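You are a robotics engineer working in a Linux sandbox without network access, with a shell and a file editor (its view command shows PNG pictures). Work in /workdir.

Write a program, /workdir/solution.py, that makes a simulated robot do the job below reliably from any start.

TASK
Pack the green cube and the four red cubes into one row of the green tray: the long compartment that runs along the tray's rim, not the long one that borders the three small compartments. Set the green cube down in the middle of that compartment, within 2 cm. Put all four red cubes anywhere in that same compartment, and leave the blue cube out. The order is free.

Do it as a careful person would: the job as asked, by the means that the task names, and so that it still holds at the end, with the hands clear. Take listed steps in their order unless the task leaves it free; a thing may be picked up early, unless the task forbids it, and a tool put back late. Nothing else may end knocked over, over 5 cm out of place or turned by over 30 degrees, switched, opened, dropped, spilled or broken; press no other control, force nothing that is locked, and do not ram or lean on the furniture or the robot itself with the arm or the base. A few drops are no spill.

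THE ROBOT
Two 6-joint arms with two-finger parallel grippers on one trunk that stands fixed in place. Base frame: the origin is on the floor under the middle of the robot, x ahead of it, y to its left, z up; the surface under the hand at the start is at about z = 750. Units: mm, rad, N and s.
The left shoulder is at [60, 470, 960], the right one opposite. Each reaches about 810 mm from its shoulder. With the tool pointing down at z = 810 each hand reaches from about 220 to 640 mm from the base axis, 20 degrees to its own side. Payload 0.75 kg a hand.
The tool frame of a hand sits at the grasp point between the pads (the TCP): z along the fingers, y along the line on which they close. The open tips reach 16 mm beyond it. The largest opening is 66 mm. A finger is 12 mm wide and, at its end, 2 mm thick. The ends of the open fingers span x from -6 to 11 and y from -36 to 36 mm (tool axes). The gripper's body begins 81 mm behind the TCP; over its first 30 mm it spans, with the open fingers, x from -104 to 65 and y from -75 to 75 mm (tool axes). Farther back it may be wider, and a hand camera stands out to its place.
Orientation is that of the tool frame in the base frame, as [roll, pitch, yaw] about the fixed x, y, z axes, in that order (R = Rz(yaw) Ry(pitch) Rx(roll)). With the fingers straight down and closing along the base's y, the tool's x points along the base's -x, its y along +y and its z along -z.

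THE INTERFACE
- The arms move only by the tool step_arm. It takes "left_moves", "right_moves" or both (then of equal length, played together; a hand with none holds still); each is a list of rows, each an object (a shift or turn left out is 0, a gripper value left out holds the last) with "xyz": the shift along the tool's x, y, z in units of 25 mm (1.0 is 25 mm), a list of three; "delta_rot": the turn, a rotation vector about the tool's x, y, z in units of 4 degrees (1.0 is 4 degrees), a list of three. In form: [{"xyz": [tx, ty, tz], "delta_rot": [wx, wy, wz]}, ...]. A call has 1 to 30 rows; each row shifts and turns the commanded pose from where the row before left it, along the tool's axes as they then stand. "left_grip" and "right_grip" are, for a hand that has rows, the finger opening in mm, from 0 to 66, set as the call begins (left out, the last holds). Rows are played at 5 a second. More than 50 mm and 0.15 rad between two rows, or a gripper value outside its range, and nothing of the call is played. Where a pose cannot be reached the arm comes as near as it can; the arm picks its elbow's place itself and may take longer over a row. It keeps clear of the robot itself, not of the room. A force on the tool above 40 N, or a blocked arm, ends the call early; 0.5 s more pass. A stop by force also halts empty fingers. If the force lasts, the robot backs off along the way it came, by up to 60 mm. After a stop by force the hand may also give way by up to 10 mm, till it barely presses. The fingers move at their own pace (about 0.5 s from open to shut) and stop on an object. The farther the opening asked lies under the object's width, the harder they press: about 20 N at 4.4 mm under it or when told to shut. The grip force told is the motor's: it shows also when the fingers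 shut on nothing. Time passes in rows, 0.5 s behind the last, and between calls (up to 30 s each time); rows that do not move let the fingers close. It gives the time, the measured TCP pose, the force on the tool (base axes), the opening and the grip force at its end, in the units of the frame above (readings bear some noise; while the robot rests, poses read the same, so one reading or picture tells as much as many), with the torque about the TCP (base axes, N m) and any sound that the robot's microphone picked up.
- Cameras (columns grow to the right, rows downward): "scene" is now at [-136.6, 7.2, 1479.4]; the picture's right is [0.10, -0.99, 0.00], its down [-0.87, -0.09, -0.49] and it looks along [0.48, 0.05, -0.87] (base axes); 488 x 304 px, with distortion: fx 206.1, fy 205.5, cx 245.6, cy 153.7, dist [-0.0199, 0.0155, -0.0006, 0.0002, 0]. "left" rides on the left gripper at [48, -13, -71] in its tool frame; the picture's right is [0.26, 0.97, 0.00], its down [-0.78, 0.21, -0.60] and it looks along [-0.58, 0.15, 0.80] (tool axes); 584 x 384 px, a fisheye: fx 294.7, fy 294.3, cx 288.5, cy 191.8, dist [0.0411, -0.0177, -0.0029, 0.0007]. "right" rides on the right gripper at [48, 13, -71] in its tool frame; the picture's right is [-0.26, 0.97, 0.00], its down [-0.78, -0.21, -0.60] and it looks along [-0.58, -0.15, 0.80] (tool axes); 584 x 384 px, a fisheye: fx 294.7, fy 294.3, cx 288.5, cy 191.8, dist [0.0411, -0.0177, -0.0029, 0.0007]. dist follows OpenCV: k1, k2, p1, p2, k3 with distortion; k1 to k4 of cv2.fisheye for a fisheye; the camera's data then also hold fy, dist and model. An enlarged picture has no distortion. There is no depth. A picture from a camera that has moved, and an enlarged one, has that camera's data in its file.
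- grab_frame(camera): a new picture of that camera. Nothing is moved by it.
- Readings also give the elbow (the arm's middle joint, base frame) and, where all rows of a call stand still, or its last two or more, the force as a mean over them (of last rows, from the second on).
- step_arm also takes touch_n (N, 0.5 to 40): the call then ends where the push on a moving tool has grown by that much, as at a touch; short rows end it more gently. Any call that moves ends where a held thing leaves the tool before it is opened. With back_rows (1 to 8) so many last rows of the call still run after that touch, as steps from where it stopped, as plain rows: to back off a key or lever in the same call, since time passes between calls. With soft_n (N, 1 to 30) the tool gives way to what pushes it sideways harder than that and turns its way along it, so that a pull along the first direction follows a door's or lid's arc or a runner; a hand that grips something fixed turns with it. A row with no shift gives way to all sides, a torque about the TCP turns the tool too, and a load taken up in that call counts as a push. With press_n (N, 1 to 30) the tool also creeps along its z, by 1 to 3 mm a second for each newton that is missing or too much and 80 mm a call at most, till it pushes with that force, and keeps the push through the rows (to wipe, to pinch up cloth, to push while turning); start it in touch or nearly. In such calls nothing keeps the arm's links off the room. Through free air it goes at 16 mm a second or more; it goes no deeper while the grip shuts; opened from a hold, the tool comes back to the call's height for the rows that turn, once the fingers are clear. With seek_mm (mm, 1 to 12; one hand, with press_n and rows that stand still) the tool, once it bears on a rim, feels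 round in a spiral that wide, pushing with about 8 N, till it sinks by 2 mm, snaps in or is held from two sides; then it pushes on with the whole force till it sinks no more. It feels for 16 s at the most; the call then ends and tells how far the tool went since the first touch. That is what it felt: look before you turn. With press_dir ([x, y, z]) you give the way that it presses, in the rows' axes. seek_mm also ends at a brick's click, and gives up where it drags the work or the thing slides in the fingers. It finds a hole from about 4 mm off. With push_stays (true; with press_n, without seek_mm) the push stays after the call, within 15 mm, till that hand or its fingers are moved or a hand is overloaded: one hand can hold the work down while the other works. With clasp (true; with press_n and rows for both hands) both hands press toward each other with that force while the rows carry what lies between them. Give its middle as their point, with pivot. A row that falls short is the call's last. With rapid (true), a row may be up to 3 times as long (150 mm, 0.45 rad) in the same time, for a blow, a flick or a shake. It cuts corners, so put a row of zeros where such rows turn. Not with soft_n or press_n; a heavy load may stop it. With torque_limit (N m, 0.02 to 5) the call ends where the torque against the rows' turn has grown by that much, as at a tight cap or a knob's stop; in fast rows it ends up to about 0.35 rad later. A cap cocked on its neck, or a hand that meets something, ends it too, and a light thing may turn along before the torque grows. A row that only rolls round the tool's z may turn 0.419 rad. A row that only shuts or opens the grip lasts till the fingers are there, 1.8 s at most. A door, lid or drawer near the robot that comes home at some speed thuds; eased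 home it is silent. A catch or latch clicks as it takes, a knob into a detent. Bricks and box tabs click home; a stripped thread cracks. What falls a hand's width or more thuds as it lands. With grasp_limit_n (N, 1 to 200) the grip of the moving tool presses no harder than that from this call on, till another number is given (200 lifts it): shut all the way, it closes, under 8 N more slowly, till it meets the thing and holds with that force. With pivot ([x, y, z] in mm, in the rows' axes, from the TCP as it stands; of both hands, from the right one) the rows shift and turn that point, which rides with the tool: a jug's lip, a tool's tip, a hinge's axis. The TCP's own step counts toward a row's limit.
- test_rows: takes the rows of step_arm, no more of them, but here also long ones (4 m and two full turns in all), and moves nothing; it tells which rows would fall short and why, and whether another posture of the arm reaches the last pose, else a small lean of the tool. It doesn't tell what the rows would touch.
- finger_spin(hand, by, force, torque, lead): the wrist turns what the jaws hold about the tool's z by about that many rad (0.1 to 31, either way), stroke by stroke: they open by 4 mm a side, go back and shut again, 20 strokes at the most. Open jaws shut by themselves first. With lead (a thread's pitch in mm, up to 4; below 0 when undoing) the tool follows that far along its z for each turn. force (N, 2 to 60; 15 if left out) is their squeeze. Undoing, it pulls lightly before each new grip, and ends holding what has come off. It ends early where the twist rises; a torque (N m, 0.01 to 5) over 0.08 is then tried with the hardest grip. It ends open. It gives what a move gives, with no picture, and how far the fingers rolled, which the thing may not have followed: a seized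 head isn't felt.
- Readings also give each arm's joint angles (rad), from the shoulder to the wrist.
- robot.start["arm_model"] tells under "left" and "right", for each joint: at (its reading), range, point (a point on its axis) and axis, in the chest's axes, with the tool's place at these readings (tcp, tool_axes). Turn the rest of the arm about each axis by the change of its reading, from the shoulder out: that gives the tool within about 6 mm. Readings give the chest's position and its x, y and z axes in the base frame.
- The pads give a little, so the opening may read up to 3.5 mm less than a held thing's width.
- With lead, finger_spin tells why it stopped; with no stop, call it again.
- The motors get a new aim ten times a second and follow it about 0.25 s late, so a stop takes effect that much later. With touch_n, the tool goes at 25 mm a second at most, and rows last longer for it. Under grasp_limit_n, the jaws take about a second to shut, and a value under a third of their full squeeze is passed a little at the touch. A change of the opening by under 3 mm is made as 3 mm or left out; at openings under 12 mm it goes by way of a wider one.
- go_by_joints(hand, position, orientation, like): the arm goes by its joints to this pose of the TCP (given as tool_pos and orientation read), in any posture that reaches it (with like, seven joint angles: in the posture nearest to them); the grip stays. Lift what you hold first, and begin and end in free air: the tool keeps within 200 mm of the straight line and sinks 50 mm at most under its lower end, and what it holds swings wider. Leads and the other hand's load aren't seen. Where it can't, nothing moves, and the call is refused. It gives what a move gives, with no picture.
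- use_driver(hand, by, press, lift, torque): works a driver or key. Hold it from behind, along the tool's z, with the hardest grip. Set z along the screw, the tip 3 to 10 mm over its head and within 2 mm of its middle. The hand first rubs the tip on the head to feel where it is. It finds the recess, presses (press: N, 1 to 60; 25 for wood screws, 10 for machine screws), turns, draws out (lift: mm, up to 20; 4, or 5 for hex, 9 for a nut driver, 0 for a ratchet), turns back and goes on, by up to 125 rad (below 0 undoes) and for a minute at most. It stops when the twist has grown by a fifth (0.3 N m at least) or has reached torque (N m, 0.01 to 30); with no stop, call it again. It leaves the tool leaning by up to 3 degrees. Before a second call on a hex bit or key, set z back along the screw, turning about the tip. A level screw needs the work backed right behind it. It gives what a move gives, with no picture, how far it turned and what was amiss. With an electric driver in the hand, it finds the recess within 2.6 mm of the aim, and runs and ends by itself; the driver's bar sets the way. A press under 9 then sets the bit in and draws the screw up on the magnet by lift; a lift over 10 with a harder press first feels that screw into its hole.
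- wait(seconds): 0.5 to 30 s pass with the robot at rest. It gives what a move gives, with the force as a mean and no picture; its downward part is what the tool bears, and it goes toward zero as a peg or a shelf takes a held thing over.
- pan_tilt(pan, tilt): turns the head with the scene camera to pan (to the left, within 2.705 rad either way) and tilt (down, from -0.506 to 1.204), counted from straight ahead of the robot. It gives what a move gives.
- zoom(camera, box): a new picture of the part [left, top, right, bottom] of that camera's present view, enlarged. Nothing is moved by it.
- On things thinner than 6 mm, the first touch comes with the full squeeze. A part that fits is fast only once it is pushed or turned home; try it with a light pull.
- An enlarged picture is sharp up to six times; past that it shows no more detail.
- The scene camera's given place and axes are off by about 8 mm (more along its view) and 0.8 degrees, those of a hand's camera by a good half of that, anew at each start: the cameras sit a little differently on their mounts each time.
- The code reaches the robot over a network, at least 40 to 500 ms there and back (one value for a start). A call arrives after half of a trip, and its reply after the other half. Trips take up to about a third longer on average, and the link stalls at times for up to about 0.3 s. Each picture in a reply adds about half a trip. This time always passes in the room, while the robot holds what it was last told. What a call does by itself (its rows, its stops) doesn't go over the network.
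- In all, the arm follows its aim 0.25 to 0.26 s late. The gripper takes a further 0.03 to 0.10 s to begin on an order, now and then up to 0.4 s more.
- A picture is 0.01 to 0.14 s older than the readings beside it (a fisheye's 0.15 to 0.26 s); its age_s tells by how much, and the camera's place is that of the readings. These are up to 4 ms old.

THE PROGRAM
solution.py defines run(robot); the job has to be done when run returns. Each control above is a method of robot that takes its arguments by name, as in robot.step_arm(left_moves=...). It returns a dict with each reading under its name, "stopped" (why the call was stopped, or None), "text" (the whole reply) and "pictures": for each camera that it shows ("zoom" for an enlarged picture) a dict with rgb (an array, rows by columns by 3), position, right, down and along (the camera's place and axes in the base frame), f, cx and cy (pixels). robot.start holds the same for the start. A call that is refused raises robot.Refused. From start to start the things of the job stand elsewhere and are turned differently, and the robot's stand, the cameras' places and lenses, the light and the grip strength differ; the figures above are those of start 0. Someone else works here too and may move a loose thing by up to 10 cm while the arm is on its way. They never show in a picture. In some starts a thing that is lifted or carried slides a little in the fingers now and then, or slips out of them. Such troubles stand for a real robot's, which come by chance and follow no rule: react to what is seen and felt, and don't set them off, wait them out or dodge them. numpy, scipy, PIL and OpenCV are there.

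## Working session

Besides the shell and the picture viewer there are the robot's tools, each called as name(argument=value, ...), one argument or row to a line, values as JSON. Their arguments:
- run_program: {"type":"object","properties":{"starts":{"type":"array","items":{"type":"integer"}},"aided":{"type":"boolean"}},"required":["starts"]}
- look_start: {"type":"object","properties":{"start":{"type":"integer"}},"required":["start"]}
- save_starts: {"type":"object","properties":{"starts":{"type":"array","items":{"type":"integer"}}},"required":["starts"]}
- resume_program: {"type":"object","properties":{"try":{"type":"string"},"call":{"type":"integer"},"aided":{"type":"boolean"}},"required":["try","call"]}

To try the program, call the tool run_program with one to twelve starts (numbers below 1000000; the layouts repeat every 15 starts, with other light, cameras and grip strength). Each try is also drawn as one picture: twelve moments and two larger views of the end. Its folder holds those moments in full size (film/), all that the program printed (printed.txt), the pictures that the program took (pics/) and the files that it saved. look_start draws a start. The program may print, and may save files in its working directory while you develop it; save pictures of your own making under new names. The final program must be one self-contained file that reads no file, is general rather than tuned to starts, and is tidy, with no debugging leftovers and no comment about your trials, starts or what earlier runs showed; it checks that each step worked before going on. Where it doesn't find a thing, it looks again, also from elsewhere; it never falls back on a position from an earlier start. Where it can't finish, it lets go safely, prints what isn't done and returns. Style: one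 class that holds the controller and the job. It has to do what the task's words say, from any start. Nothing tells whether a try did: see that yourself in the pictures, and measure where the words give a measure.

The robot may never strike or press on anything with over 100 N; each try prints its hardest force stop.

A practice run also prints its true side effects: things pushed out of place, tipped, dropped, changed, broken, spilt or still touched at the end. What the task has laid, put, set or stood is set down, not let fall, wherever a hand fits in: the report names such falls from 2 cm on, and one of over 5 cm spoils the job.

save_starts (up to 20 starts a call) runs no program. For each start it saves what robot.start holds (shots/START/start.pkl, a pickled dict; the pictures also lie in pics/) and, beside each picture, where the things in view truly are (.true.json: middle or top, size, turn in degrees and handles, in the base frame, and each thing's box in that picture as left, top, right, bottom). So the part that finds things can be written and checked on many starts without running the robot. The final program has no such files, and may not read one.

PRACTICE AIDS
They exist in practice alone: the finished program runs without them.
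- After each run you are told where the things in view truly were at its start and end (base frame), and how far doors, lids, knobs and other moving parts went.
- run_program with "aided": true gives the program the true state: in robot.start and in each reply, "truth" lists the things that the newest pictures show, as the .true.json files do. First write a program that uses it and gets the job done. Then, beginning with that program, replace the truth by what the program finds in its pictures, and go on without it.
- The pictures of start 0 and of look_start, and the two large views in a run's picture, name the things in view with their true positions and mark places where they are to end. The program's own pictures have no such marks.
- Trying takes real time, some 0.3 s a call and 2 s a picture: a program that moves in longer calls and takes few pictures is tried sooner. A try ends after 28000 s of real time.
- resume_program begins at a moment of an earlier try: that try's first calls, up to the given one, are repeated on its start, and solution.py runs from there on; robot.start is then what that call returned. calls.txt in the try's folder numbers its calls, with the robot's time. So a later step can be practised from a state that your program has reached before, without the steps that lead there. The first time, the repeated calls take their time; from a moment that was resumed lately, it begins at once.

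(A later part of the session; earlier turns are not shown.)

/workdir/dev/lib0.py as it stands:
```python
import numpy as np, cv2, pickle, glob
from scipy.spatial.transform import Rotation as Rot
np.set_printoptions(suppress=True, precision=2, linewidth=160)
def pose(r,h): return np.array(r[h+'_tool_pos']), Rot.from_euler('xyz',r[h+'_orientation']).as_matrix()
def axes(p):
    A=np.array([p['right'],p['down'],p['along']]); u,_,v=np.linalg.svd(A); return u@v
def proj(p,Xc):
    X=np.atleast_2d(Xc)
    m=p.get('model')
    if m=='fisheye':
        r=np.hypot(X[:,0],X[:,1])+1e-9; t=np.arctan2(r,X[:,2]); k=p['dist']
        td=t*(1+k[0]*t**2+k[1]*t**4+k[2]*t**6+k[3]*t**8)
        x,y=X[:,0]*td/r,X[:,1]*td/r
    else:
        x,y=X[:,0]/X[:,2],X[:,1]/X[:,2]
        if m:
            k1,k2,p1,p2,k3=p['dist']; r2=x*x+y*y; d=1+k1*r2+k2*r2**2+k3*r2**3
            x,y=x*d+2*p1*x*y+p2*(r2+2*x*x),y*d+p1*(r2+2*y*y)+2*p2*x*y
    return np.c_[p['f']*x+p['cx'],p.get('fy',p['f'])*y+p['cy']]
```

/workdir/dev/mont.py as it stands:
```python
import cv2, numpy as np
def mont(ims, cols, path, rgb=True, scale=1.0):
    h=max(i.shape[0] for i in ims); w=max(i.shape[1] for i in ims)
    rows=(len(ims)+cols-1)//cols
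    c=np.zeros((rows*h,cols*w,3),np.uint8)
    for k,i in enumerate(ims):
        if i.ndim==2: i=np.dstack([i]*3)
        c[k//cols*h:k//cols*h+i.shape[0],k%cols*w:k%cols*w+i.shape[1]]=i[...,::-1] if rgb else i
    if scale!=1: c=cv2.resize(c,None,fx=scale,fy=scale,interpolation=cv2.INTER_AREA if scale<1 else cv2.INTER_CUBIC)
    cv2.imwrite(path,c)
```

View /workdir/pics/t.png

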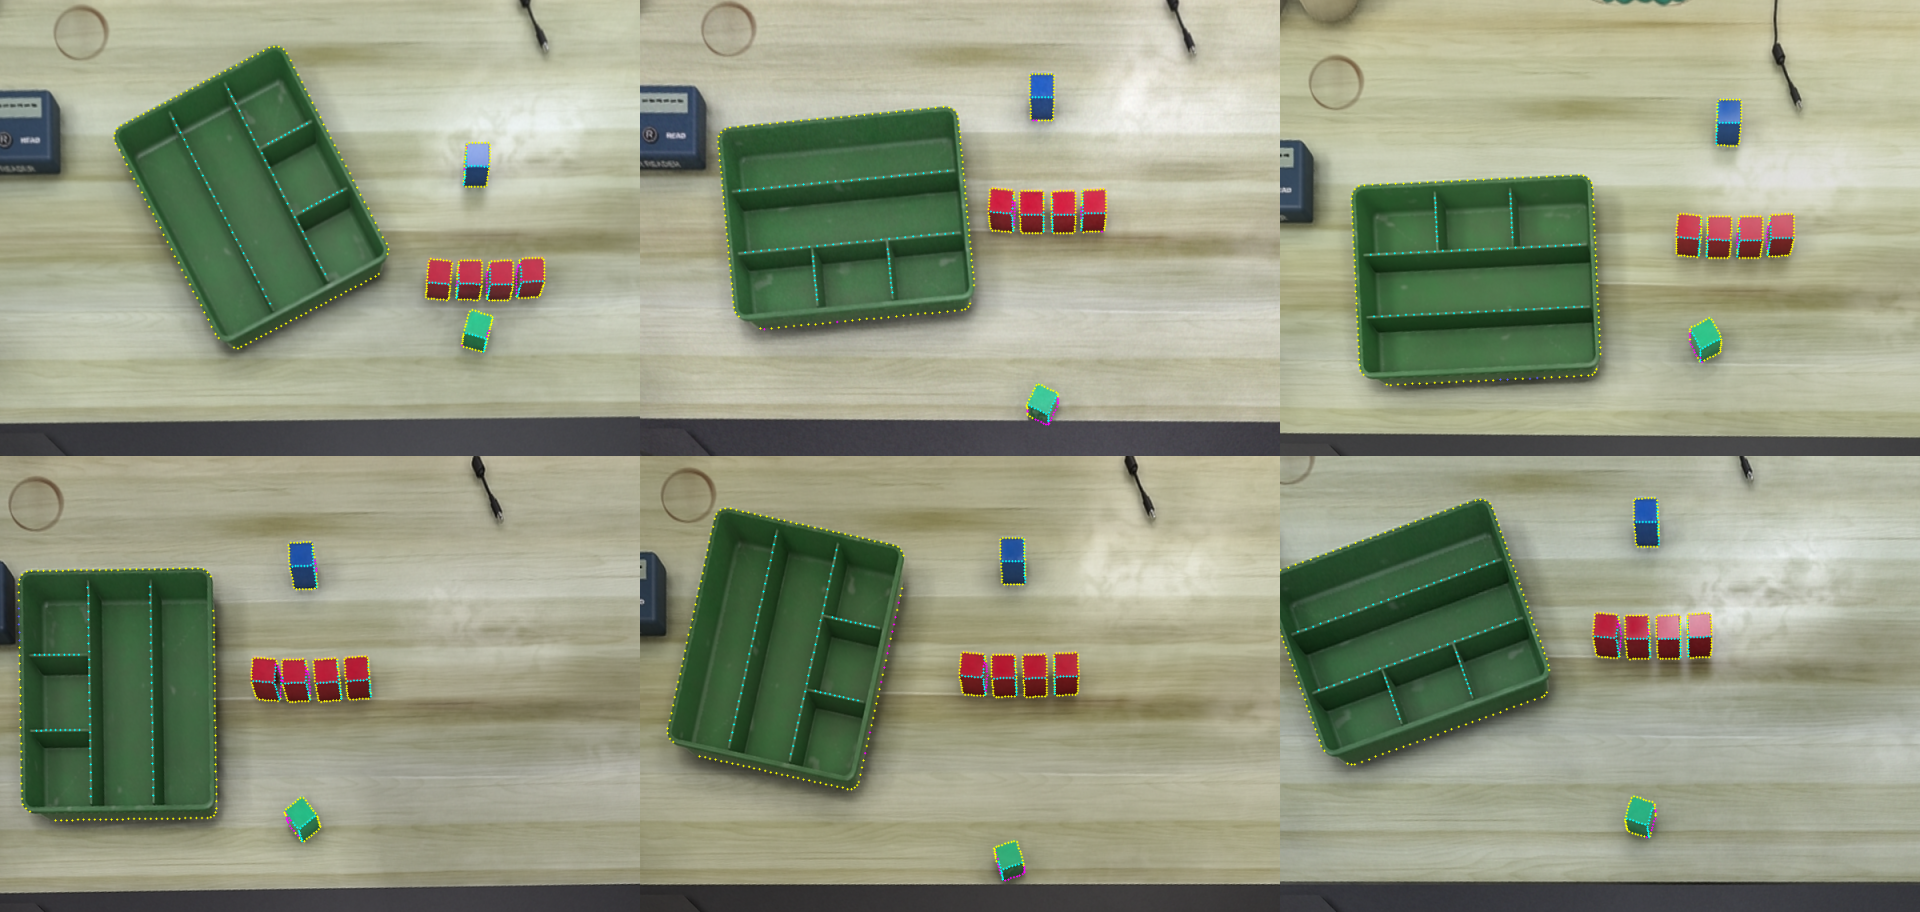

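```bash
cd /workdir && cat dev/core.py
```

```text
"""Packs the green cube and the four red cubes into the tray's long outer compartment.

The head camera maps the tray and the cubes. Before each grasp and each release, the hand's
camera fits the edges of that map to its picture, which tells where the hand truly is.
A cube that no single hand can bring to its place is first set down where the other hand,
or another grasp, takes it over. Lengths are in mm, angles in rad, poses are 4 x 4 matrices.
"""
import itertools
from types import SimpleNamespace as Record

import cv2
import numpy as np
from scipy import linalg, ndimage
from scipy.spatial.transform import Rotation

DEGREE = np.pi / 180

# The table and the things on it. The tray's x runs along its long compartments.
TABLE = 750.0
HALF = 15.0
COUNTS = {"green": 1, "red": 4, "blue": 1}
TRAY_FLOOR = 4.0
ROW_Y = 76.5
RED_SLOTS = (-107.0, -54.0, 54.0, 107.0)
TRAY_WALLS = np.array([  # middle x, y and half length, half width, half height
    [0, 114.5, 150, 5.5, 17.5], [0, -114.5, 150, 5.5, 17.5],
    [144.5, 0, 5.5, 120, 17.5], [-144.5, 0, 5.5, 120, 17.5],
    [0, 42.5, 142, 2, 16.5], [0, -35, 142, 2, 16.5],
    [47, -73, 2, 38, 16.5], [-47, -73, 2, 38, 16.5]])

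# The robot: its mounting plate, the table area that it looks at, and its working heights.
PLATE_MIDDLE, PLATE_HALF = (0.0, 0.0, 790.0), (182.0, 620.0, 45.0)
NEAR_AREA = ((170, 800), (-450, 620))
WIDE_AREA = ((150, 850), (-800, 800))
SIDES = {"left": 1, "right": -1}
OPEN, FINGER_TIP = 66.0, 16.0
HIGH, CARRY, LOW = 95.0, 68.0, 40.0
MOVING_JOINTS = (0, 1, 3, 4, 5, 6)

# Kinds of edge in a picture.
CONTOUR, CREASE, RIDGE = range(3)


# ---------------------------------------------------------------------------- geometry

def turn(vector):
    return cv2.Rodrigues(np.asarray(vector, float))[0]


def turn_vector(matrix):
    return Rotation.from_matrix(matrix).as_rotvec()


def make_pose(position, rotation=np.eye(3)):
    pose = np.eye(4)
    pose[:3, :3], pose[:3, 3] = rotation, position
    return pose


def upright(x, y, z, yaw):
    return make_pose((x, y, z), turn((0, 0, yaw)))


def raised(pose, height):
    return make_pose((0, 0, height)) @ pose


def transform(pose, points):
    return points @ pose[:3, :3].T + pose[:3, 3]


def to_local(pose, points):
    return (points - pose[:3, 3]) @ pose[:3, :3]


def nudge(pose, change, pivot):
    """The pose shifted by change[:3] and turned by change[3:] about the pivot."""
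    rotation = turn(change[3:])
    return make_pose(pivot + change[:3] - rotation @ pivot, rotation) @ pose


def heading(pose):
    """The yaw of a pose whose y axis lies about level."""
    return np.arctan2(-pose[0, 1], pose[1, 1])


def wrap(angle):
    return (angle + np.pi) % (2 * np.pi) - np.pi


def tool_rotation(yaw, lean=0.0):
    """Fingers down, the camera looking toward yaw, the tips leaning that way."""
    return turn((0, 0, yaw)) @ np.diag([-1.0, 1.0, -1.0]) @ turn((0, -lean, 0))


def boxes_of(things):
    """The things' solid parts, as poses and half sizes."""
    boxes = []
    for thing in things:
        if thing.kind == "tray":
            boxes += [(thing.pose @ make_pose((x, y, h)), (a, b, h)) for x, y, a, b, h in TRAY_WALLS]
        elif thing.kind == "plate":
            boxes.append((thing.pose, PLATE_HALF))
        else:
            boxes.append((thing.pose, (HALF,) * 3))
    return (np.array([pose for pose, _ in boxes]).reshape(-1, 4, 4),
            np.array([half for _, half in boxes]).reshape(-1, 1, 3))


def clearance(points, boxes):
    """The least distance from the points to the boxes; below zero inside one."""
    poses, halves = boxes
    beyond = np.abs((points - poses[:, None, :3, 3]) @ poses[:, :3, :3]) - halves
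    return (np.linalg.norm(np.maximum(beyond, 0), axis=2) + np.minimum(beyond.max(2), 0)).min()


def rays_hit(eye, points, boxes, grow=0.0, length=1.0):
    """Which rays from the eye meet a box, up to a multiple of the way to their point."""
    poses, halves = boxes
    start = (eye - poses[:, None, :3, 3]) @ poses[:, :3, :3]
    way = (points - eye) @ poses[:, :3, :3] + 1e-9
    low, high = (-halves - grow - start) / way, (halves + grow - start) / way
    enter, leave = np.minimum(low, high).max(2), np.maximum(low, high).min(2)
    return ((enter < leave) & (leave > 0) & (enter < length)).any(0)


def finger_points(opening):
    """Points on the two wedge-shaped fingers, in the tool frame."""
    points = []
    for back, side in itertools.product((0, 4, 8, 12, 16, 20, 25, 32, 45, 65, 85), (-1, 1)):
        front = 5 + 0.2 * back + (8 if back > 30 else 0)
        for x, y in itertools.product(np.linspace(-5 - 0.36 * back, front, 4), (0.1 * back, 2 + 0.46 * back)):
            points.append((x, side * (opening / 2 + y), FINGER_TIP - back))
    return np.array(points)


FINGERS = {opening: finger_points(opening) for opening in (OPEN, 56.0, 48.0, 43.0, 38.0, 34.0)}
HAND_BODY = np.array(
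    [(x, y, -81) for x in (-104, 65) for y in range(-75, 76, 10)]
    + [(x, y, -81) for x in range(-90, 60, 15) for y in (-75, 75)]
    + list(itertools.product((-104, 65), (-75, 0, 75), (-111,)))
    + list(itertools.product((40, 58), (-24, -8, 8, 24), (-66,))), float)
CUBE_CORNERS = HALF * np.array(list(itertools.product((-1, 1), repeat=3)))
CUBE_SIDES = HALF * np.array([(x, y, 0) for x in np.linspace(-1, 1, 5) for y in np.linspace(-1, 1, 5)])


# ---------------------------------------------------------------------------- pictures

def make_view(picture):
    left, _, right = np.linalg.svd(np.array([picture[key] for key in ("right", "down", "along")]).T)
    return Record(rgb=picture["rgb"], pose=make_pose(picture["position"], left @ right),
                  focal=np.array([picture["f"], picture.get("fy", picture["f"])]),
                  centre=np.array([picture["cx"], picture["cy"]]),
                  model=picture.get("model"), dist=picture.get("dist"))


def project(view, points, pose=None):
    x, y, z = to_local(view.pose if pose is None else pose, points).T
    if view.model == "fisheye":
        radius = np.hypot(x, y) + 1e-9
        angle = np.minimum(np.arctan2(radius, z), 1.7)
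        scale = angle * np.polyval([*view.dist[3::-1], 1], angle ** 2) / radius
    else:
        scale = 1 / np.maximum(z, 1.0)
    return np.column_stack([x * scale, y * scale]) * view.focal + view.centre


def sample(image, pixels, outside=0.0):
    pixels = pixels.astype(np.float32)
    return cv2.remap(image, pixels[..., 0], pixels[..., 1], cv2.INTER_LINEAR,
                     borderMode=cv2.BORDER_CONSTANT, borderValue=outside)


def top_view(views, area):
    """Views from one place, merged as seen straight down: 1 px is 1 mm at the cubes' tops."""
    (near, far), (right, left) = area
    eye, level = views[0].pose[:3, 3], TABLE + 2 * HALF
    x, y = np.meshgrid(np.arange(far, near, -1.0), np.arange(left, right, -1.0), indexing="ij")
    points = np.column_stack([x.ravel(), y.ravel(), np.full(x.size, level)])
    total, weights = np.zeros(x.shape + (3,), np.float32), np.full(x.shape, 1e-6, np.float32)
    for view in views:
        pixels = project(view, points).reshape(x.shape + (2,))
        inset = np.minimum(pixels, np.array(view.rgb.shape[1::-1]) - 1 - pixels).min(2)
        weight = np.clip(inset, 0, 20).astype(np.float32)
        total += sample(view.rgb, pixels) * weight[..., None]
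        weights += weight
    down = make_pose(eye, [[0, -1, 0], [-1, 0, 0], [0, 0, -1]])
    return read_colours(Record(rgb=total / weights[..., None], pose=down, model=None,
                               focal=np.full(2, eye[2] - level),
                               centre=np.array([left - eye[1], far - eye[0]])))


def ramp(values, low, high):
    return np.clip((values - low) / (high - low), 0, 1).astype(np.float32)


def read_colours(view):
    """Adds, for each kind of thing, where its colour shows and a signal that falls at its edge."""
    image = cv2.GaussianBlur(view.rgb.astype(np.float32), (0, 0), 0.8)
    pixels = image[::3, ::3].reshape(-1, 3)
    pale = pixels[(pixels[:, 1] > 70) & (np.abs(pixels[:, 0] - pixels[:, 1]) < 0.12 * pixels[:, 1])]
    white = np.median(pale, axis=0) if len(pale) > 200 else np.full(3, 170.0)
    red, green, blue = cv2.split((image / [white[0], white[1], white[1]]).astype(np.float32))
    brightest = np.maximum(np.maximum(red, green), blue)
    chroma = cv2.GaussianBlur(brightest - np.minimum(np.minimum(red, green), blue), (0, 0), 1.0)
    dark = ((brightest < 0.4) & (chroma < 0.03 + 0.2 * brightest)).astype(np.uint8)
    view.masked = cv2.morphologyEx(dark, cv2.MORPH_OPEN, np.ones((7, 7), np.uint8)).astype(np.float32)
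    scale = brightest + 0.15
    view.shows = {
        "red": ramp((red - green - np.maximum(green - blue, 0)) / scale, 0.08, 0.2),
        "green": np.maximum(
            ramp(np.minimum(blue - red, 1.5 * (green - blue)) / scale, 0.07, 0.17),
            ramp(np.minimum(green - red, 3 * (blue - red)), 0.06, 0.16) * ramp(green, 0.95, 1.1)
            * ramp(green - blue, 0, 0.04)),
        "blue": ramp(np.minimum(blue - red, 2 * (blue - green)) / scale, 0.22, 0.36),
        "tray": ramp(np.minimum(green - red, 1.5 * (green - blue)) / scale, 0.06, 0.14),
        "fingers": ramp(-green, -0.42, -0.28)}
    view.signal = {"red": red - green, "green": green + blue - 2 * red, "blue": blue - red,
                   "tray": green - red, "fingers": -green}
    view.shade = np.log(red + green + blue + 0.15)
    view.bare = (green > 0.5) & (np.abs(red - green) < 0.1) & (blue < green + 0.1)
    return view


def paint(view, corners, grow):
    """The pixels that the hull of these points covers, grown by some pixels."""
    area = np.zeros(view.masked.shape, np.uint8)
    hull = cv2.convexHull(np.round(project(view, corners)).astype(np.int32))
    cv2.fillConvexPoly(area, hull, 1)
    return cv2.dilate(area, np.ones((2 * grow + 1,) * 2, np.uint8)) > 0


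# ---------------------------------------------------------------------------- edge models
# Each gives points, their tangents, their outward directions and their kinds of edge.

def cube_edges(eye):
    rows = []
    for axis, first, second in itertools.product(range(3), (-1, 1), (-1, 1)):
        along, a, b = np.roll(np.eye(3), -axis, axis=0) * [[1], [first], [second]]
        faces_seen = int(eye @ a > HALF) + int(eye @ b > HALF)
        if faces_seen:
            rows += [((a + b) * (HALF - 0.3) + along * step, along, a + b,
                      CONTOUR if faces_seen == 1 else CREASE) for step in np.linspace(-12, 12, 7)]
    return rows


def tray_loop(length, width, radius, height):
    points, outward = [], []
    for quarter in range(4):
        rotation = turn((0, 0, quarter * np.pi / 2))
        a, b = (width, length) if quarter % 2 else (length, width)
        for y in np.linspace(radius - b, b - radius, 28):
            points.append(rotation @ (a, y, height))
            outward.append(rotation[:, 0])
        for angle in np.pi / 8 * np.arange(1, 4):
            normal = np.array([np.cos(angle), np.sin(angle), 0])
            points.append(rotation @ (np.array([a - radius, b - radius, height]) + radius * normal))
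            outward.append(rotation @ normal)
    return np.array(points), np.array(outward)


TRAY_RIM, TRAY_OUTWARD = tray_loop(150, 120, 16.5, 34)
TRAY_FOOT, _ = tray_loop(141, 111, 12, 1)
TRAY_ALONG = np.cross((0, 0, 1), TRAY_OUTWARD)


def tray_edges(eye):
    wall_seen = ((eye - TRAY_RIM) * np.cross(TRAY_ALONG, TRAY_RIM - TRAY_FOOT)).sum(1) > 0
    rows = [(foot, along, outward - (0, 0, 1), CONTOUR) if seen else (rim, along, outward + (0, 0, 1), CONTOUR)
            for rim, foot, along, outward, seen in zip(TRAY_RIM, TRAY_FOOT, TRAY_ALONG, TRAY_OUTWARD, wall_seen)]
    ridges = [((x, y, 32), (1, 0, 0)) for y in (42.5, -35) for x in range(-130, 131, 10)]
    ridges += [((x, y, 32), (0, 1, 0)) for x in (-47, 47) for y in range(-102, -44, 6)]
    return rows + [(point, along, (0, 0, 1), RIDGE) for point, along in ridges
                   if eye[2] - 32 > 0.35 * np.linalg.norm(eye - point)]


def finger_edges(_eye):
    """The contour of the open fingers near their tips."""
    rows = []
    for side in (-1, 1):
        inner = side * (OPEN / 2 - 0.1)
        for start, along, steps, outward in (
                ((-5, inner, FINGER_TIP), (1, 0, 0), np.linspace(2, 8, 6), (0, 0, 1)),
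                ((-5, inner, FINGER_TIP), (-0.361, side * 0.102, -1), np.linspace(2, 36, 14), (-1, -side, 0)),
                ((5, inner + side * 1.9, FINGER_TIP), (0.193, side * 0.458, -1), np.linspace(2, 24, 14), (1, side, 0))):
            rows += [(np.add(start, np.multiply(along, step)), along, outward, CONTOUR) for step in steps]
    return rows


def visible_edges(view, camera, things, poses, pivot):
    """The things' edge points in the picture, and how they shift as camera and things move."""
    eye, parts = camera[:3, 3], []
    placed = [Record(kind=thing.kind, pose=pose) for thing, pose in zip(things, poses)]
    for index, thing in enumerate(placed):
        model = {"tray": tray_edges, "fingers": finger_edges}.get(thing.kind, cube_edges)
        points, along, outward, kinds = map(np.array, zip(*model(to_local(thing.pose, eye))))
        points = transform(thing.pose, points)
        others = [other for other in placed if other is not thing]
        twins = [other for other in others if other.kind == thing.kind]
        kinds[rays_hit(eye, points, boxes_of(twins), 1.5, np.inf)] = CREASE
        keep = ~rays_hit(eye, points, boxes_of(others), 0.7, 0.985)
        parts.append([array[keep] for array in (points, along @ thing.pose[:3, :3].T, outward @ thing.pose[:3, :3].T,
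                                                kinds, np.full(len(points), index))])
    points, along, outward, kinds, owners = map(np.concatenate, zip(*parts))
    pixels = project(view, points, camera)
    slope = np.stack([project(view, points + 0.1 * axis, camera) - pixels for axis in np.eye(3)], 2) / 0.1
    normals = np.einsum("nij,nj->ni", slope, along)[:, ::-1] * (1, -1)
    normals /= np.linalg.norm(normals, axis=1, keepdims=True) + 1e-9
    normals[np.einsum("ni,nij,nj->n", normals, slope, outward) < 0] *= -1

    def shift_about(centres):
        return np.concatenate([slope, np.cross((points - centres)[:, None], slope)], 2)

    return Record(pixels=pixels, normals=normals, kinds=kinds, owners=owners,
                  colours=np.array([thing.kind for thing in things])[owners],
                  by_camera=-shift_about(pivot), by_thing=shift_about(np.array(poses)[owners, :3, 3]))


def measure_edges(view, edges, radius):
    """How far along its normal each edge lies in the picture, which were found, which are in sight."""
    steps, gap = np.arange(-radius - 4, radius + 4.1, 0.5), 7
    lines = edges.pixels[:, None] + edges.normals[:, None] * steps[:, None]
    masked = sample(view.masked, lines, 1.0) > 0.3
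    masked[edges.colours == "fingers"] = False
    response = np.zeros(masked.shape)
    for colour in set(edges.colours):
        rows = (edges.colours == colour) & (edges.kinds == CONTOUR)
        if rows.any():
            shows = sample(view.shows[colour], lines[rows])
            fall = -ndimage.gaussian_filter1d(sample(view.signal[colour], lines[rows]), 2, order=1)
            response[rows] = fall / 0.004 * (np.roll(shows, gap, 1) - np.roll(shows, -gap, 1) > 0.3)
    if radius <= 6:
        shade = sample(view.shade, lines)
        ridges, creases = edges.kinds == RIDGE, edges.kinds == CREASE
        response[ridges] = -ndimage.gaussian_filter1d(shade[ridges], 2.5, order=2) / 0.002
        if radius <= 3:
            response[creases] = np.abs(ndimage.gaussian_filter1d(shade[creases], 2, order=1)) / 0.008
    usable = ~(np.roll(masked, gap, 1) | np.roll(masked, -gap, 1)) & (np.abs(steps) <= radius)
    peaks = (response >= np.roll(response, 1, 1)) & (response >= np.roll(response, -1, 1)) & (response > 1)
    score = np.sqrt(np.maximum(response, 0)) * peaks * usable * (1 - 0.6 * (steps / radius) ** 2)
    rows, best = np.arange(len(score)), np.clip(score.argmax(1), 1, len(steps) - 2)
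    before, at, after = (response[rows, best + k] for k in (-1, 0, 1))
    offsets = steps[best] + 0.25 * np.clip((after - before) / (2 * at - before - after + 1e-9), -1, 1)
    return offsets, score[rows, best] > 0, usable[:, len(steps) // 2]


def fit(view, things, spread, pivot, radii, start=np.zeros(6)):
    """Moves the camera (covariance: spread) and the things (each within its slack) onto the picture's edges."""
    prior = linalg.block_diag(np.linalg.inv(spread), *[np.diag(thing.slack ** -2.0) for thing in things])
    change = np.concatenate([start, np.zeros(6 * len(things))])

    def posed():
        return [nudge(thing.pose, own, thing.pose[:3, 3]) for thing, own in zip(things, change[6:].reshape(-1, 6))]

    for radius in radii:
        edges = visible_edges(view, nudge(view.pose, change[:6], pivot), things, posed(), pivot)
        offsets, found, in_sight = measure_edges(view, edges, radius)
        jacobian = np.zeros((len(offsets), 1 + len(things), 6))
        jacobian[:, 0] = np.einsum("ni,nij->nj", edges.normals, edges.by_camera)
        jacobian[np.arange(len(offsets)), 1 + edges.owners] = np.einsum("ni,nij->nj", edges.normals, edges.by_thing)
        jacobian = jacobian.reshape(len(offsets), -1)
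        trust = found * np.where(edges.kinds == CREASE, 0.4, 1.0) / (0.8 + 0.15 * radius) ** 2
        misfit = offsets
        for _ in range(5):
            weights = trust / (1 + (misfit / (0.6 * radius)) ** 2) ** 2
            information = jacobian.T @ (weights[:, None] * jacobian) + prior
            step = np.linalg.solve(information, jacobian.T @ (weights * offsets) - prior @ change)
            misfit = offsets - jacobian @ step
        change = change + step
    matched = found & in_sight & (np.abs(misfit) < 1.6)
    contour = in_sight & (edges.kinds == CONTOUR)
    seen = np.bincount(edges.owners[contour], minlength=len(things))
    hits = np.bincount(edges.owners[contour & matched], minlength=len(things))
    return Record(camera=change[:6], spread=np.linalg.inv(information)[:6, :6], poses=posed(), seen=seen,
                  share=hits / np.maximum(seen, 1), ridges=int((matched & (edges.kinds == RIDGE)).sum()),
                  score=matched.sum() - 0.5 * (contour & ~matched).sum() - 0.5 * change @ prior @ change)


def likely_cameras(view, things, spread, pivot):
    """A few camera changes within the spread at which the things' colours end at their contours."""
    edges = visible_edges(view, view.pose, things, [thing.pose for thing in things], pivot)
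    size = np.array(view.masked.shape[::-1])
    rows = np.flatnonzero((edges.kinds == CONTOUR) & (np.abs(edges.pixels - size / 2) < size / 2 + 50).all(1))
    if len(rows) < 10:
        return [np.zeros(6)]
    rows = rows[::1 + len(rows) // 200]
    root = np.linalg.cholesky(spread)
    _, pixels_per_sigma, ways = np.linalg.svd((edges.by_camera[rows] @ root).reshape(-1, 6), full_matrices=False)
    counts = np.minimum(np.round(3 * pixels_per_sigma[:3] / np.sqrt(len(rows)) / 6), (22, 22, 5)).astype(int)
    sigmas = np.array(list(itertools.product(*[np.arange(-n, n + 1) * 3 / max(n, 1) for n in counts])))
    sigmas = sigmas[np.linalg.norm(sigmas, axis=1) <= 3.2]
    changes = sigmas @ ways[:3] @ root.T
    scores = -1.0 * (sigmas ** 2).sum(1)
    for colour in set(edges.colours[rows]):
        own = rows[edges.colours[rows] == colour]
        shows = cv2.GaussianBlur(view.shows[colour], (0, 0), 2.5)
        if colour != "fingers":
            shows[view.masked > 0] = np.nan
        pixels = edges.pixels[own] + np.einsum("nij,kj->kni", edges.by_camera[own], changes)
        inside, outside = (sample(shows, pixels + reach * edges.normals[own], np.nan) for reach in (-5, 5))
        scores += np.nansum(inside - outside - 0.25, axis=1)
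    starts = []
    while len(starts) < 3 and np.isfinite(scores).any():
        starts.append(changes[scores.argmax()])
        shifts = np.einsum("nij,kj->kni", edges.by_camera[rows[::8]], changes - starts[-1])
        scores[np.linalg.norm(shifts, axis=2).mean(1) < 20] = -np.inf
    return starts


def locate(view, things, spread, pivot):
    """The best fit of camera and things, searched over the camera's whole spread."""
    return max((fit(view, things, spread, pivot, (16, 12, 8, 6, 4, 3, 3), start)
                for start in likely_cameras(view, things, spread, pivot)), key=lambda result: result.score)


def on_table(kind, pose, shift, twist):
    """A thing that may lie this far off its pose, but only by sliding and turning on its support."""
    return Record(kind=kind, pose=pose, slack=np.array([shift, shift, 0.2, 0.002, 0.002, twist]))


FIXED = np.diag([1e-4] * 3 + [1e-10] * 3)


# ---------------------------------------------------------------------------- finding things

def top_point(view, pixel):
    """The x and y of a top view's pixel."""
    return view.pose[:2, 3] - (np.asarray(pixel) - view.centre)[::-1]


def outline_kernel(size, half_sizes, yaw, sweep=(0, 0)):
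    """A rectangle as a top view shows it, swept along a vector in x and y."""
    corners = np.array(list(itertools.product((-1, 1), repeat=2))) * half_sizes @ turn((0, 0, yaw))[:2, :2].T
    pixels = size // 2 - np.vstack([corners, corners + sweep])[:, ::-1]
    kernel = np.zeros((size, size), np.uint8)
    cv2.fillConvexPoly(kernel, cv2.convexHull(np.round(pixels * 16).astype(np.int32)), 255, cv2.LINE_AA, 4)
    return kernel.astype(np.float32) / 255


def mean_under(image, kernel):
    return cv2.filter2D(image, -1, kernel / max(kernel.sum(), 1), borderType=cv2.BORDER_CONSTANT)


def find_tray(view, spread):
    """The fit of the tray to a top view, or None. The dividers tell which way round it lies."""
    green = np.where(view.masked > 0, 0.4, view.shows["tray"]).astype(np.float32)
    small = cv2.resize(green, None, fx=0.25, fy=0.25, interpolation=cv2.INTER_AREA)
    guesses = []
    for yaw in np.arange(0, 180, 4) * DEGREE:
        inner, outer = outline_kernel(111, (37, 30), yaw), outline_kernel(111, (42, 35), yaw)
        _, score, _, pixel = cv2.minMaxLoc(mean_under(small, inner) - 0.7 * mean_under(small, outer - inner))
        guesses.append((score, yaw, *top_point(view, np.multiply(pixel, 4) + 1.5)))
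    _, yaw, x, y = max(guesses)
    fits = [fit(view, [on_table("tray", upright(x, y, TABLE, yaw + flip), 30, 0.2)], spread, view.pose[:3, 3],
                (20, 14, 10, 6, 4, 3, 3)) for flip in (0, np.pi)]
    worse, best = sorted(fits, key=lambda result: result.ridges)
    sure = best.seen[0] > 50 and best.share[0] > 0.6 and best.ridges > worse.ridges + 10
    return best if sure else None


def support(tray, x, y):
    """The height of what a cube at x, y stands on."""
    local = to_local(tray.pose, np.array([x, y, TABLE]))
    return TABLE + (TRAY_FLOOR if abs(local[0]) < 145 and abs(local[1]) < 115 else 0)


def cube_guesses(view, colour, tray):
    """Places in a top view with this colour, an even square top and a cube's sides, best first."""
    shows, eye = view.shows[colour], view.pose[:3, 3]
    slopes = [np.hypot(cv2.Sobel(image, -1, 1, 0), cv2.Sobel(image, -1, 0, 1)) / 8
              for image in (view.shade, view.signal[colour])]
    edge = ramp(np.maximum(*slopes), 0.015, 0.06)
    labels, _ = ndimage.label(cv2.morphologyEx((shows > 0.5).astype(np.uint8), cv2.MORPH_CLOSE, np.ones((5, 5))))
    guesses = []
    for label, (rows, columns) in enumerate(ndimage.find_objects(labels), 1):
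        if not 350 < (labels[rows, columns] == label).sum() < 3000 * COUNTS[colour]:
            continue
        corner = np.maximum([columns.start - 10, rows.start - 10], 0)
        crop = np.s_[corner[1]:rows.stop + 10, corner[0]:columns.stop + 10]
        middle = top_point(view, ((columns.start + columns.stop) / 2, (rows.start + rows.stop) / 2))
        sweep = (eye[:2] - middle) * 2 * HALF / (eye[2] - TABLE)
        yaws, scores, wholes = np.arange(0, 90, 5) * DEGREE, [], []
        for yaw in yaws:
            core, inner, outer = (outline_kernel(131, (half, half), yaw) for half in (10, 13, 15.5))
            whole, around = (outline_kernel(131, (half, half), yaw, sweep) for half in (15.5, 19))
            top = mean_under(shows[crop], inner)
            scores.append(np.where(top > 0.7, top, -9) + 0.5 * mean_under(shows[crop], whole - outer)
                          - 0.4 * mean_under(shows[crop], around - whole)
                          + mean_under(edge[crop], outer - inner) - 1.2 * mean_under(edge[crop], core))
            wholes.append(whole)
        scores = np.array(scores)
        best, unexplained = scores.max(0), np.pad(shows[crop], 65)
        grid = np.mgrid[:best.shape[0], :best.shape[1]]
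        while best.max() > 1.1:
            row, column = np.unravel_index(best.argmax(), best.shape)
            which, window = scores[:, row, column].argmax(), unexplained[row:row + 131, column:column + 131]
            new = (window * wholes[which]).sum() > 170
            if new:
                x, y = top_point(view, corner + (column, row))
                floor = support(tray, x, y)
                x, y = eye[:2] + ((x, y) - eye[:2]) * (eye[2] - floor - 2 * HALF) / view.focal[0]
                guesses.append((best[row, column], upright(x, y, floor + HALF, yaws[which])))
                window *= 1 - cv2.dilate(wholes[which], np.ones((5, 5)))
            best[np.hypot(grid[0] - row, grid[1] - column) < (27 if new else 8)] = 0
    return [pose for _, pose in sorted(guesses, key=lambda guess: -guess[0])]


def find_cubes(view, tray, missing, known):
    """Up to so many more cubes of each colour in a top view, apart from the known ones."""
    cubes = []
    for colour, count in missing.items():
        poses = [pose for pose in (cube_guesses(view, colour, tray) if count else [])
                 if all(np.linalg.norm(pose[:2, 3] - cube.pose[:2, 3]) > 25 for cube in known)]
        cubes += [on_table(colour, pose, 3, 0.12) for pose in poses[:count]]
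    result = fit(view, [tray] + cubes, FIXED, view.pose[:3, 3], (4, 3, 3))
    return [on_table(cube.kind, pose, 2.0, 0.08) for cube, pose in zip(cubes, result.poses[1:])]
```

```bash
cd /workdir && cat dev/t_survey.py && cat dev/fit_kin.py && cat solution.py && ls runs
```

```text
from core import *
import pickle,glob,time,sys,json
from mont import mont
np.set_printoptions(suppress=True, precision=2, linewidth=160)
def truth(n):
    th={}
    for c in ['scene','left','right']:
        for t in json.load(open(f'../shots/{n%15}/pics/000_{c}.true.json'))['things']:
            if t['name'] in('cube','compartment tray'): th[tuple(t['centre'])]=t
    return list(th.values())
def draw(view,things,cam=None):
    im=np.clip(view.rgb,0,255).astype(np.uint8).copy()
    cam=view.pose if cam is None else cam
    e=visible_edges(view,cam,things,[t.pose for t in things],cam[:3,3]); o,f,s=measure_edges(view,e,3)
    for q,k,oo,ff,ss in zip(e.pixels,e.kinds,o,f,s):
        if np.abs(q).max()<3000: cv2.circle(im,tuple(np.round(q).astype(int)),1,(90,90,255) if not ss else ((255,255,0) if k==CONTOUR else (0,255,255)) if ff and abs(oo)<1.6 else (255,0,255),-1)
    return im
def survey(L):
    views=[make_view(l['pic']) for l in L if l['tag']=='tile']
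    v=top_view(views,NEAR_AREA)
    r=find_tray(v,np.diag(np.r_[[8]*3,[.014]*3]**2))
    for w in views: w.pose=nudge(w.pose,r.camera,v.pose[:3,3])
    v=top_view(views,NEAR_AREA); r2=find_tray(v,FIXED)
    tray=on_table('tray',r2.poses[0],.7,.004)
    cubes=find_cubes(v,tray,COUNTS,[])
    return v,r,r2,tray,cubes
if __name__=='__main__':
    ims=[]
    for d in sorted(glob.glob('../runs/005_*/log.pkl')):
        st,L=pickle.load(open(d,'rb')); n=int(d.split('start')[1].split('/')[0]); t0=time.time()
        v,r,r2,tray,cubes=survey(L)
        T=truth(n); tt=[t for t in T if t['name']!='cube'][0]; Tt=upright(*tt['centre'][:2],750,tt['yaw']*DEGREE)
        print(n,'%.1fs'%(time.time()-t0),r.camera[:3],r.camera[3:]/DEGREE,r2.share,r2.seen,r2.ridges,'tray err',tray.pose[:2,3]-Tt[:2,3],wrap(heading(tray.pose)-heading(Tt))/DEGREE)
        D=Tt@np.linalg.inv(tray.pose); out=[]
        for c in cubes:
            p=D@c.pose; t=min([t for t in T if t['name']=='cube'],key=lambda t:np.linalg.norm(p[:3,3]-t['centre']))
            out.append('%s %s %.0f'%(c.kind[0],np.round(p[:2,3]-t['centre'][:2],1),((heading(p)/DEGREE-t['yaw'])+45)%90-45))
        print('    ',out)
        ims.append(draw(v,[tray]+cubes)[60:,100:900])
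    mont(ims[:6],3,'../pics/t.png',scale=.8)
from lib0 import *
L,C=pickle.load(open('trayfit.pkl','rb'))
s=pickle.load(open('../shots/0/start.pkl','rb')); m=s['arm_model']['left']
J6=[0,1,3,4,5,6]
def fk(q):
    R=np.eye(3); t=np.zeros(3); ax=[];pt=[]
    for j in J6:
        a=np.array(m['axis'][j]); a/=np.linalg.norm(a); p=np.array(m['point'][j])+[0,0,960]
        ax.append(R@a); pt.append(R@p+t)
        Rj=Rot.from_rotvec(a*(q[j]-m['at'][j])).as_matrix()
        t=t+R@(p-Rj@p); R=R@Rj
    return R@(np.array(m['tcp'])+[0,0,960])+t, R@np.array(m['tool_axes']).T, np.array(ax), np.array(pt)
H=[];Y=[]
for l,c in zip(L[:-1],C):
    p,R,ax,pt=fk(l['state']['left_joint angles']); p0,R0=pose(l['state'],'left')
    print(l['tag'],p-p0,np.degrees(Rot.from_matrix(R@R0.T).as_rotvec()))
    J=np.vstack([np.cross(ax,p-pt).T,ax.T*200])
    H.append(np.hstack([J*.04,np.vstack([np.eye(3)*3,np.zeros((3,3))]),np.vstack([R*2,np.zeros((3,3))]),np.vstack([np.zeros((3,3)),R*200*.008])])); Y.append(c*[1,1,1,200,200,200])
H=np.vstack(H);Y=np.concatenate(Y)
x=np.linalg.solve(H.T@H+np.eye(H.shape[1])*.5,H.T@Y); print(np.degrees(x[:6]*.04),x[6:9]*3,x[9:12]*2,np.degrees(x[12:]*.008))
r=(Y-H@x).reshape(-1,6); r[:,3:]=np.degrees(r[:,3:]/200); print(r)
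print(m['point'])
import numpy as np, pickle, time
from scipy.spatial.transform import Rotation as Rot, Slerp
def pose(r,h): return np.array(r[h+'_tool_pos']), Rot.from_euler('xyz',r[h+'_orientation']).as_matrix()
def ori(yaw,tilt=0):
    return Rot.from_euler('z',np.radians(yaw)).as_matrix()@np.diag([-1.,1,-1])@Rot.from_euler('y',np.radians(-tilt)).as_matrix()
class X:
    def __init__(s,robot): s.rb=robot; s.r=robot.start; s.log=[]
    def move(s,h,p,R,grip=None,n_it=2):
        for it in range(n_it):
            p0,R0=pose(s.r,h); p=np.array(p,float)
            rv=Rot.from_matrix(R0.T@R).as_rotvec()
            n=int(max(1,np.ceil(np.linalg.norm(p-p0)/35),np.ceil(np.linalg.norm(rv)/0.13)))
            rows=[];Rk=R0
            for k in range(n):
                rows.append({'xyz':list(Rk.T@(p-p0)/n/25),'delta_rot':list(rv/n/np.radians(4))})
                Rk=Rk@Rot.from_rotvec(rv/n).as_matrix()
            rows.append({'xyz':[0,0,0]})
            kw={h+'_moves':rows}
            if grip is not None: kw[h+'_grip']=grip
            s.r=s.rb.step_arm(**kw)
    def pic(s,tag,cam,box=None):
        r=s.rb.grab_frame(camera=cam) if box is None else s.rb.zoom(camera=cam,box=box)
        s.log.append(dict(tag=tag,cam=cam,truth=r.get('truth'),pic=list(r['pictures'].values())[0],state={k:v for k,v in s.r.items() if k not in('pictures','text')}))
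        return s.log[-1]
def run(robot):
    x=X(robot)
    x.move('right',[300,-480,1000],ori(0),n_it=1)
    x.move('left',[300,500,1000],ori(0),n_it=1)
    x.r=robot.pan_tilt(pan=0.12,tilt=0.9)
    l=x.pic('all','scene'); p=l['pic']
    A=np.array([p['right'],p['down'],p['along']])
    for xs in [(170,460),(440,800)]:
        for ys in [(-450,95),(75,620)]:
            P=(np.array([(a,b,765) for a in xs for b in ys])-p['position'])@A.T
            q=P[:,:2]/P[:,2:]*[p['f'],p['fy']]+[p['cx'],p['cy']]
            x.pic('tile','scene',[float(v) for v in np.r_[np.maximum(q.min(0),0),np.minimum(q.max(0),[487,303])]])
    tr=[t for t in l['truth'] if t['name']=='compartment tray'][0]
    x.move('left',[380,tr['centre'][1],930],ori(0,-10)); x.r=robot.wait(seconds=.5)
    x.pic('look','left'); x.pic('finger','left',[140,60,440,240])
    x.move('left',[380,110,850],ori(-90,10)); x.r=robot.wait(seconds=.5)
    x.pic('look','left')
    x.move('left',[300,500,1000],ori(0),n_it=1)
    x.move('right',[380,-80,930],ori(45,0)); x.r=robot.wait(seconds=.5)
    x.pic('look','right'); x.pic('finger','right',[140,60,440,240])
    x.move('right',[460,-120,850],ori(90,25)); x.r=robot.wait(seconds=.5)
    x.pic('look','right')
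    pickle.dump((robot.start,x.log),open('log.pkl','wb'))
002_start1
003_start0
004_start0
005_start1
005_start11
005_start12
005_start13
005_start14
005_start2
005_start3
005_start4
005_start5
005_start6
005_start7
005_start8
```

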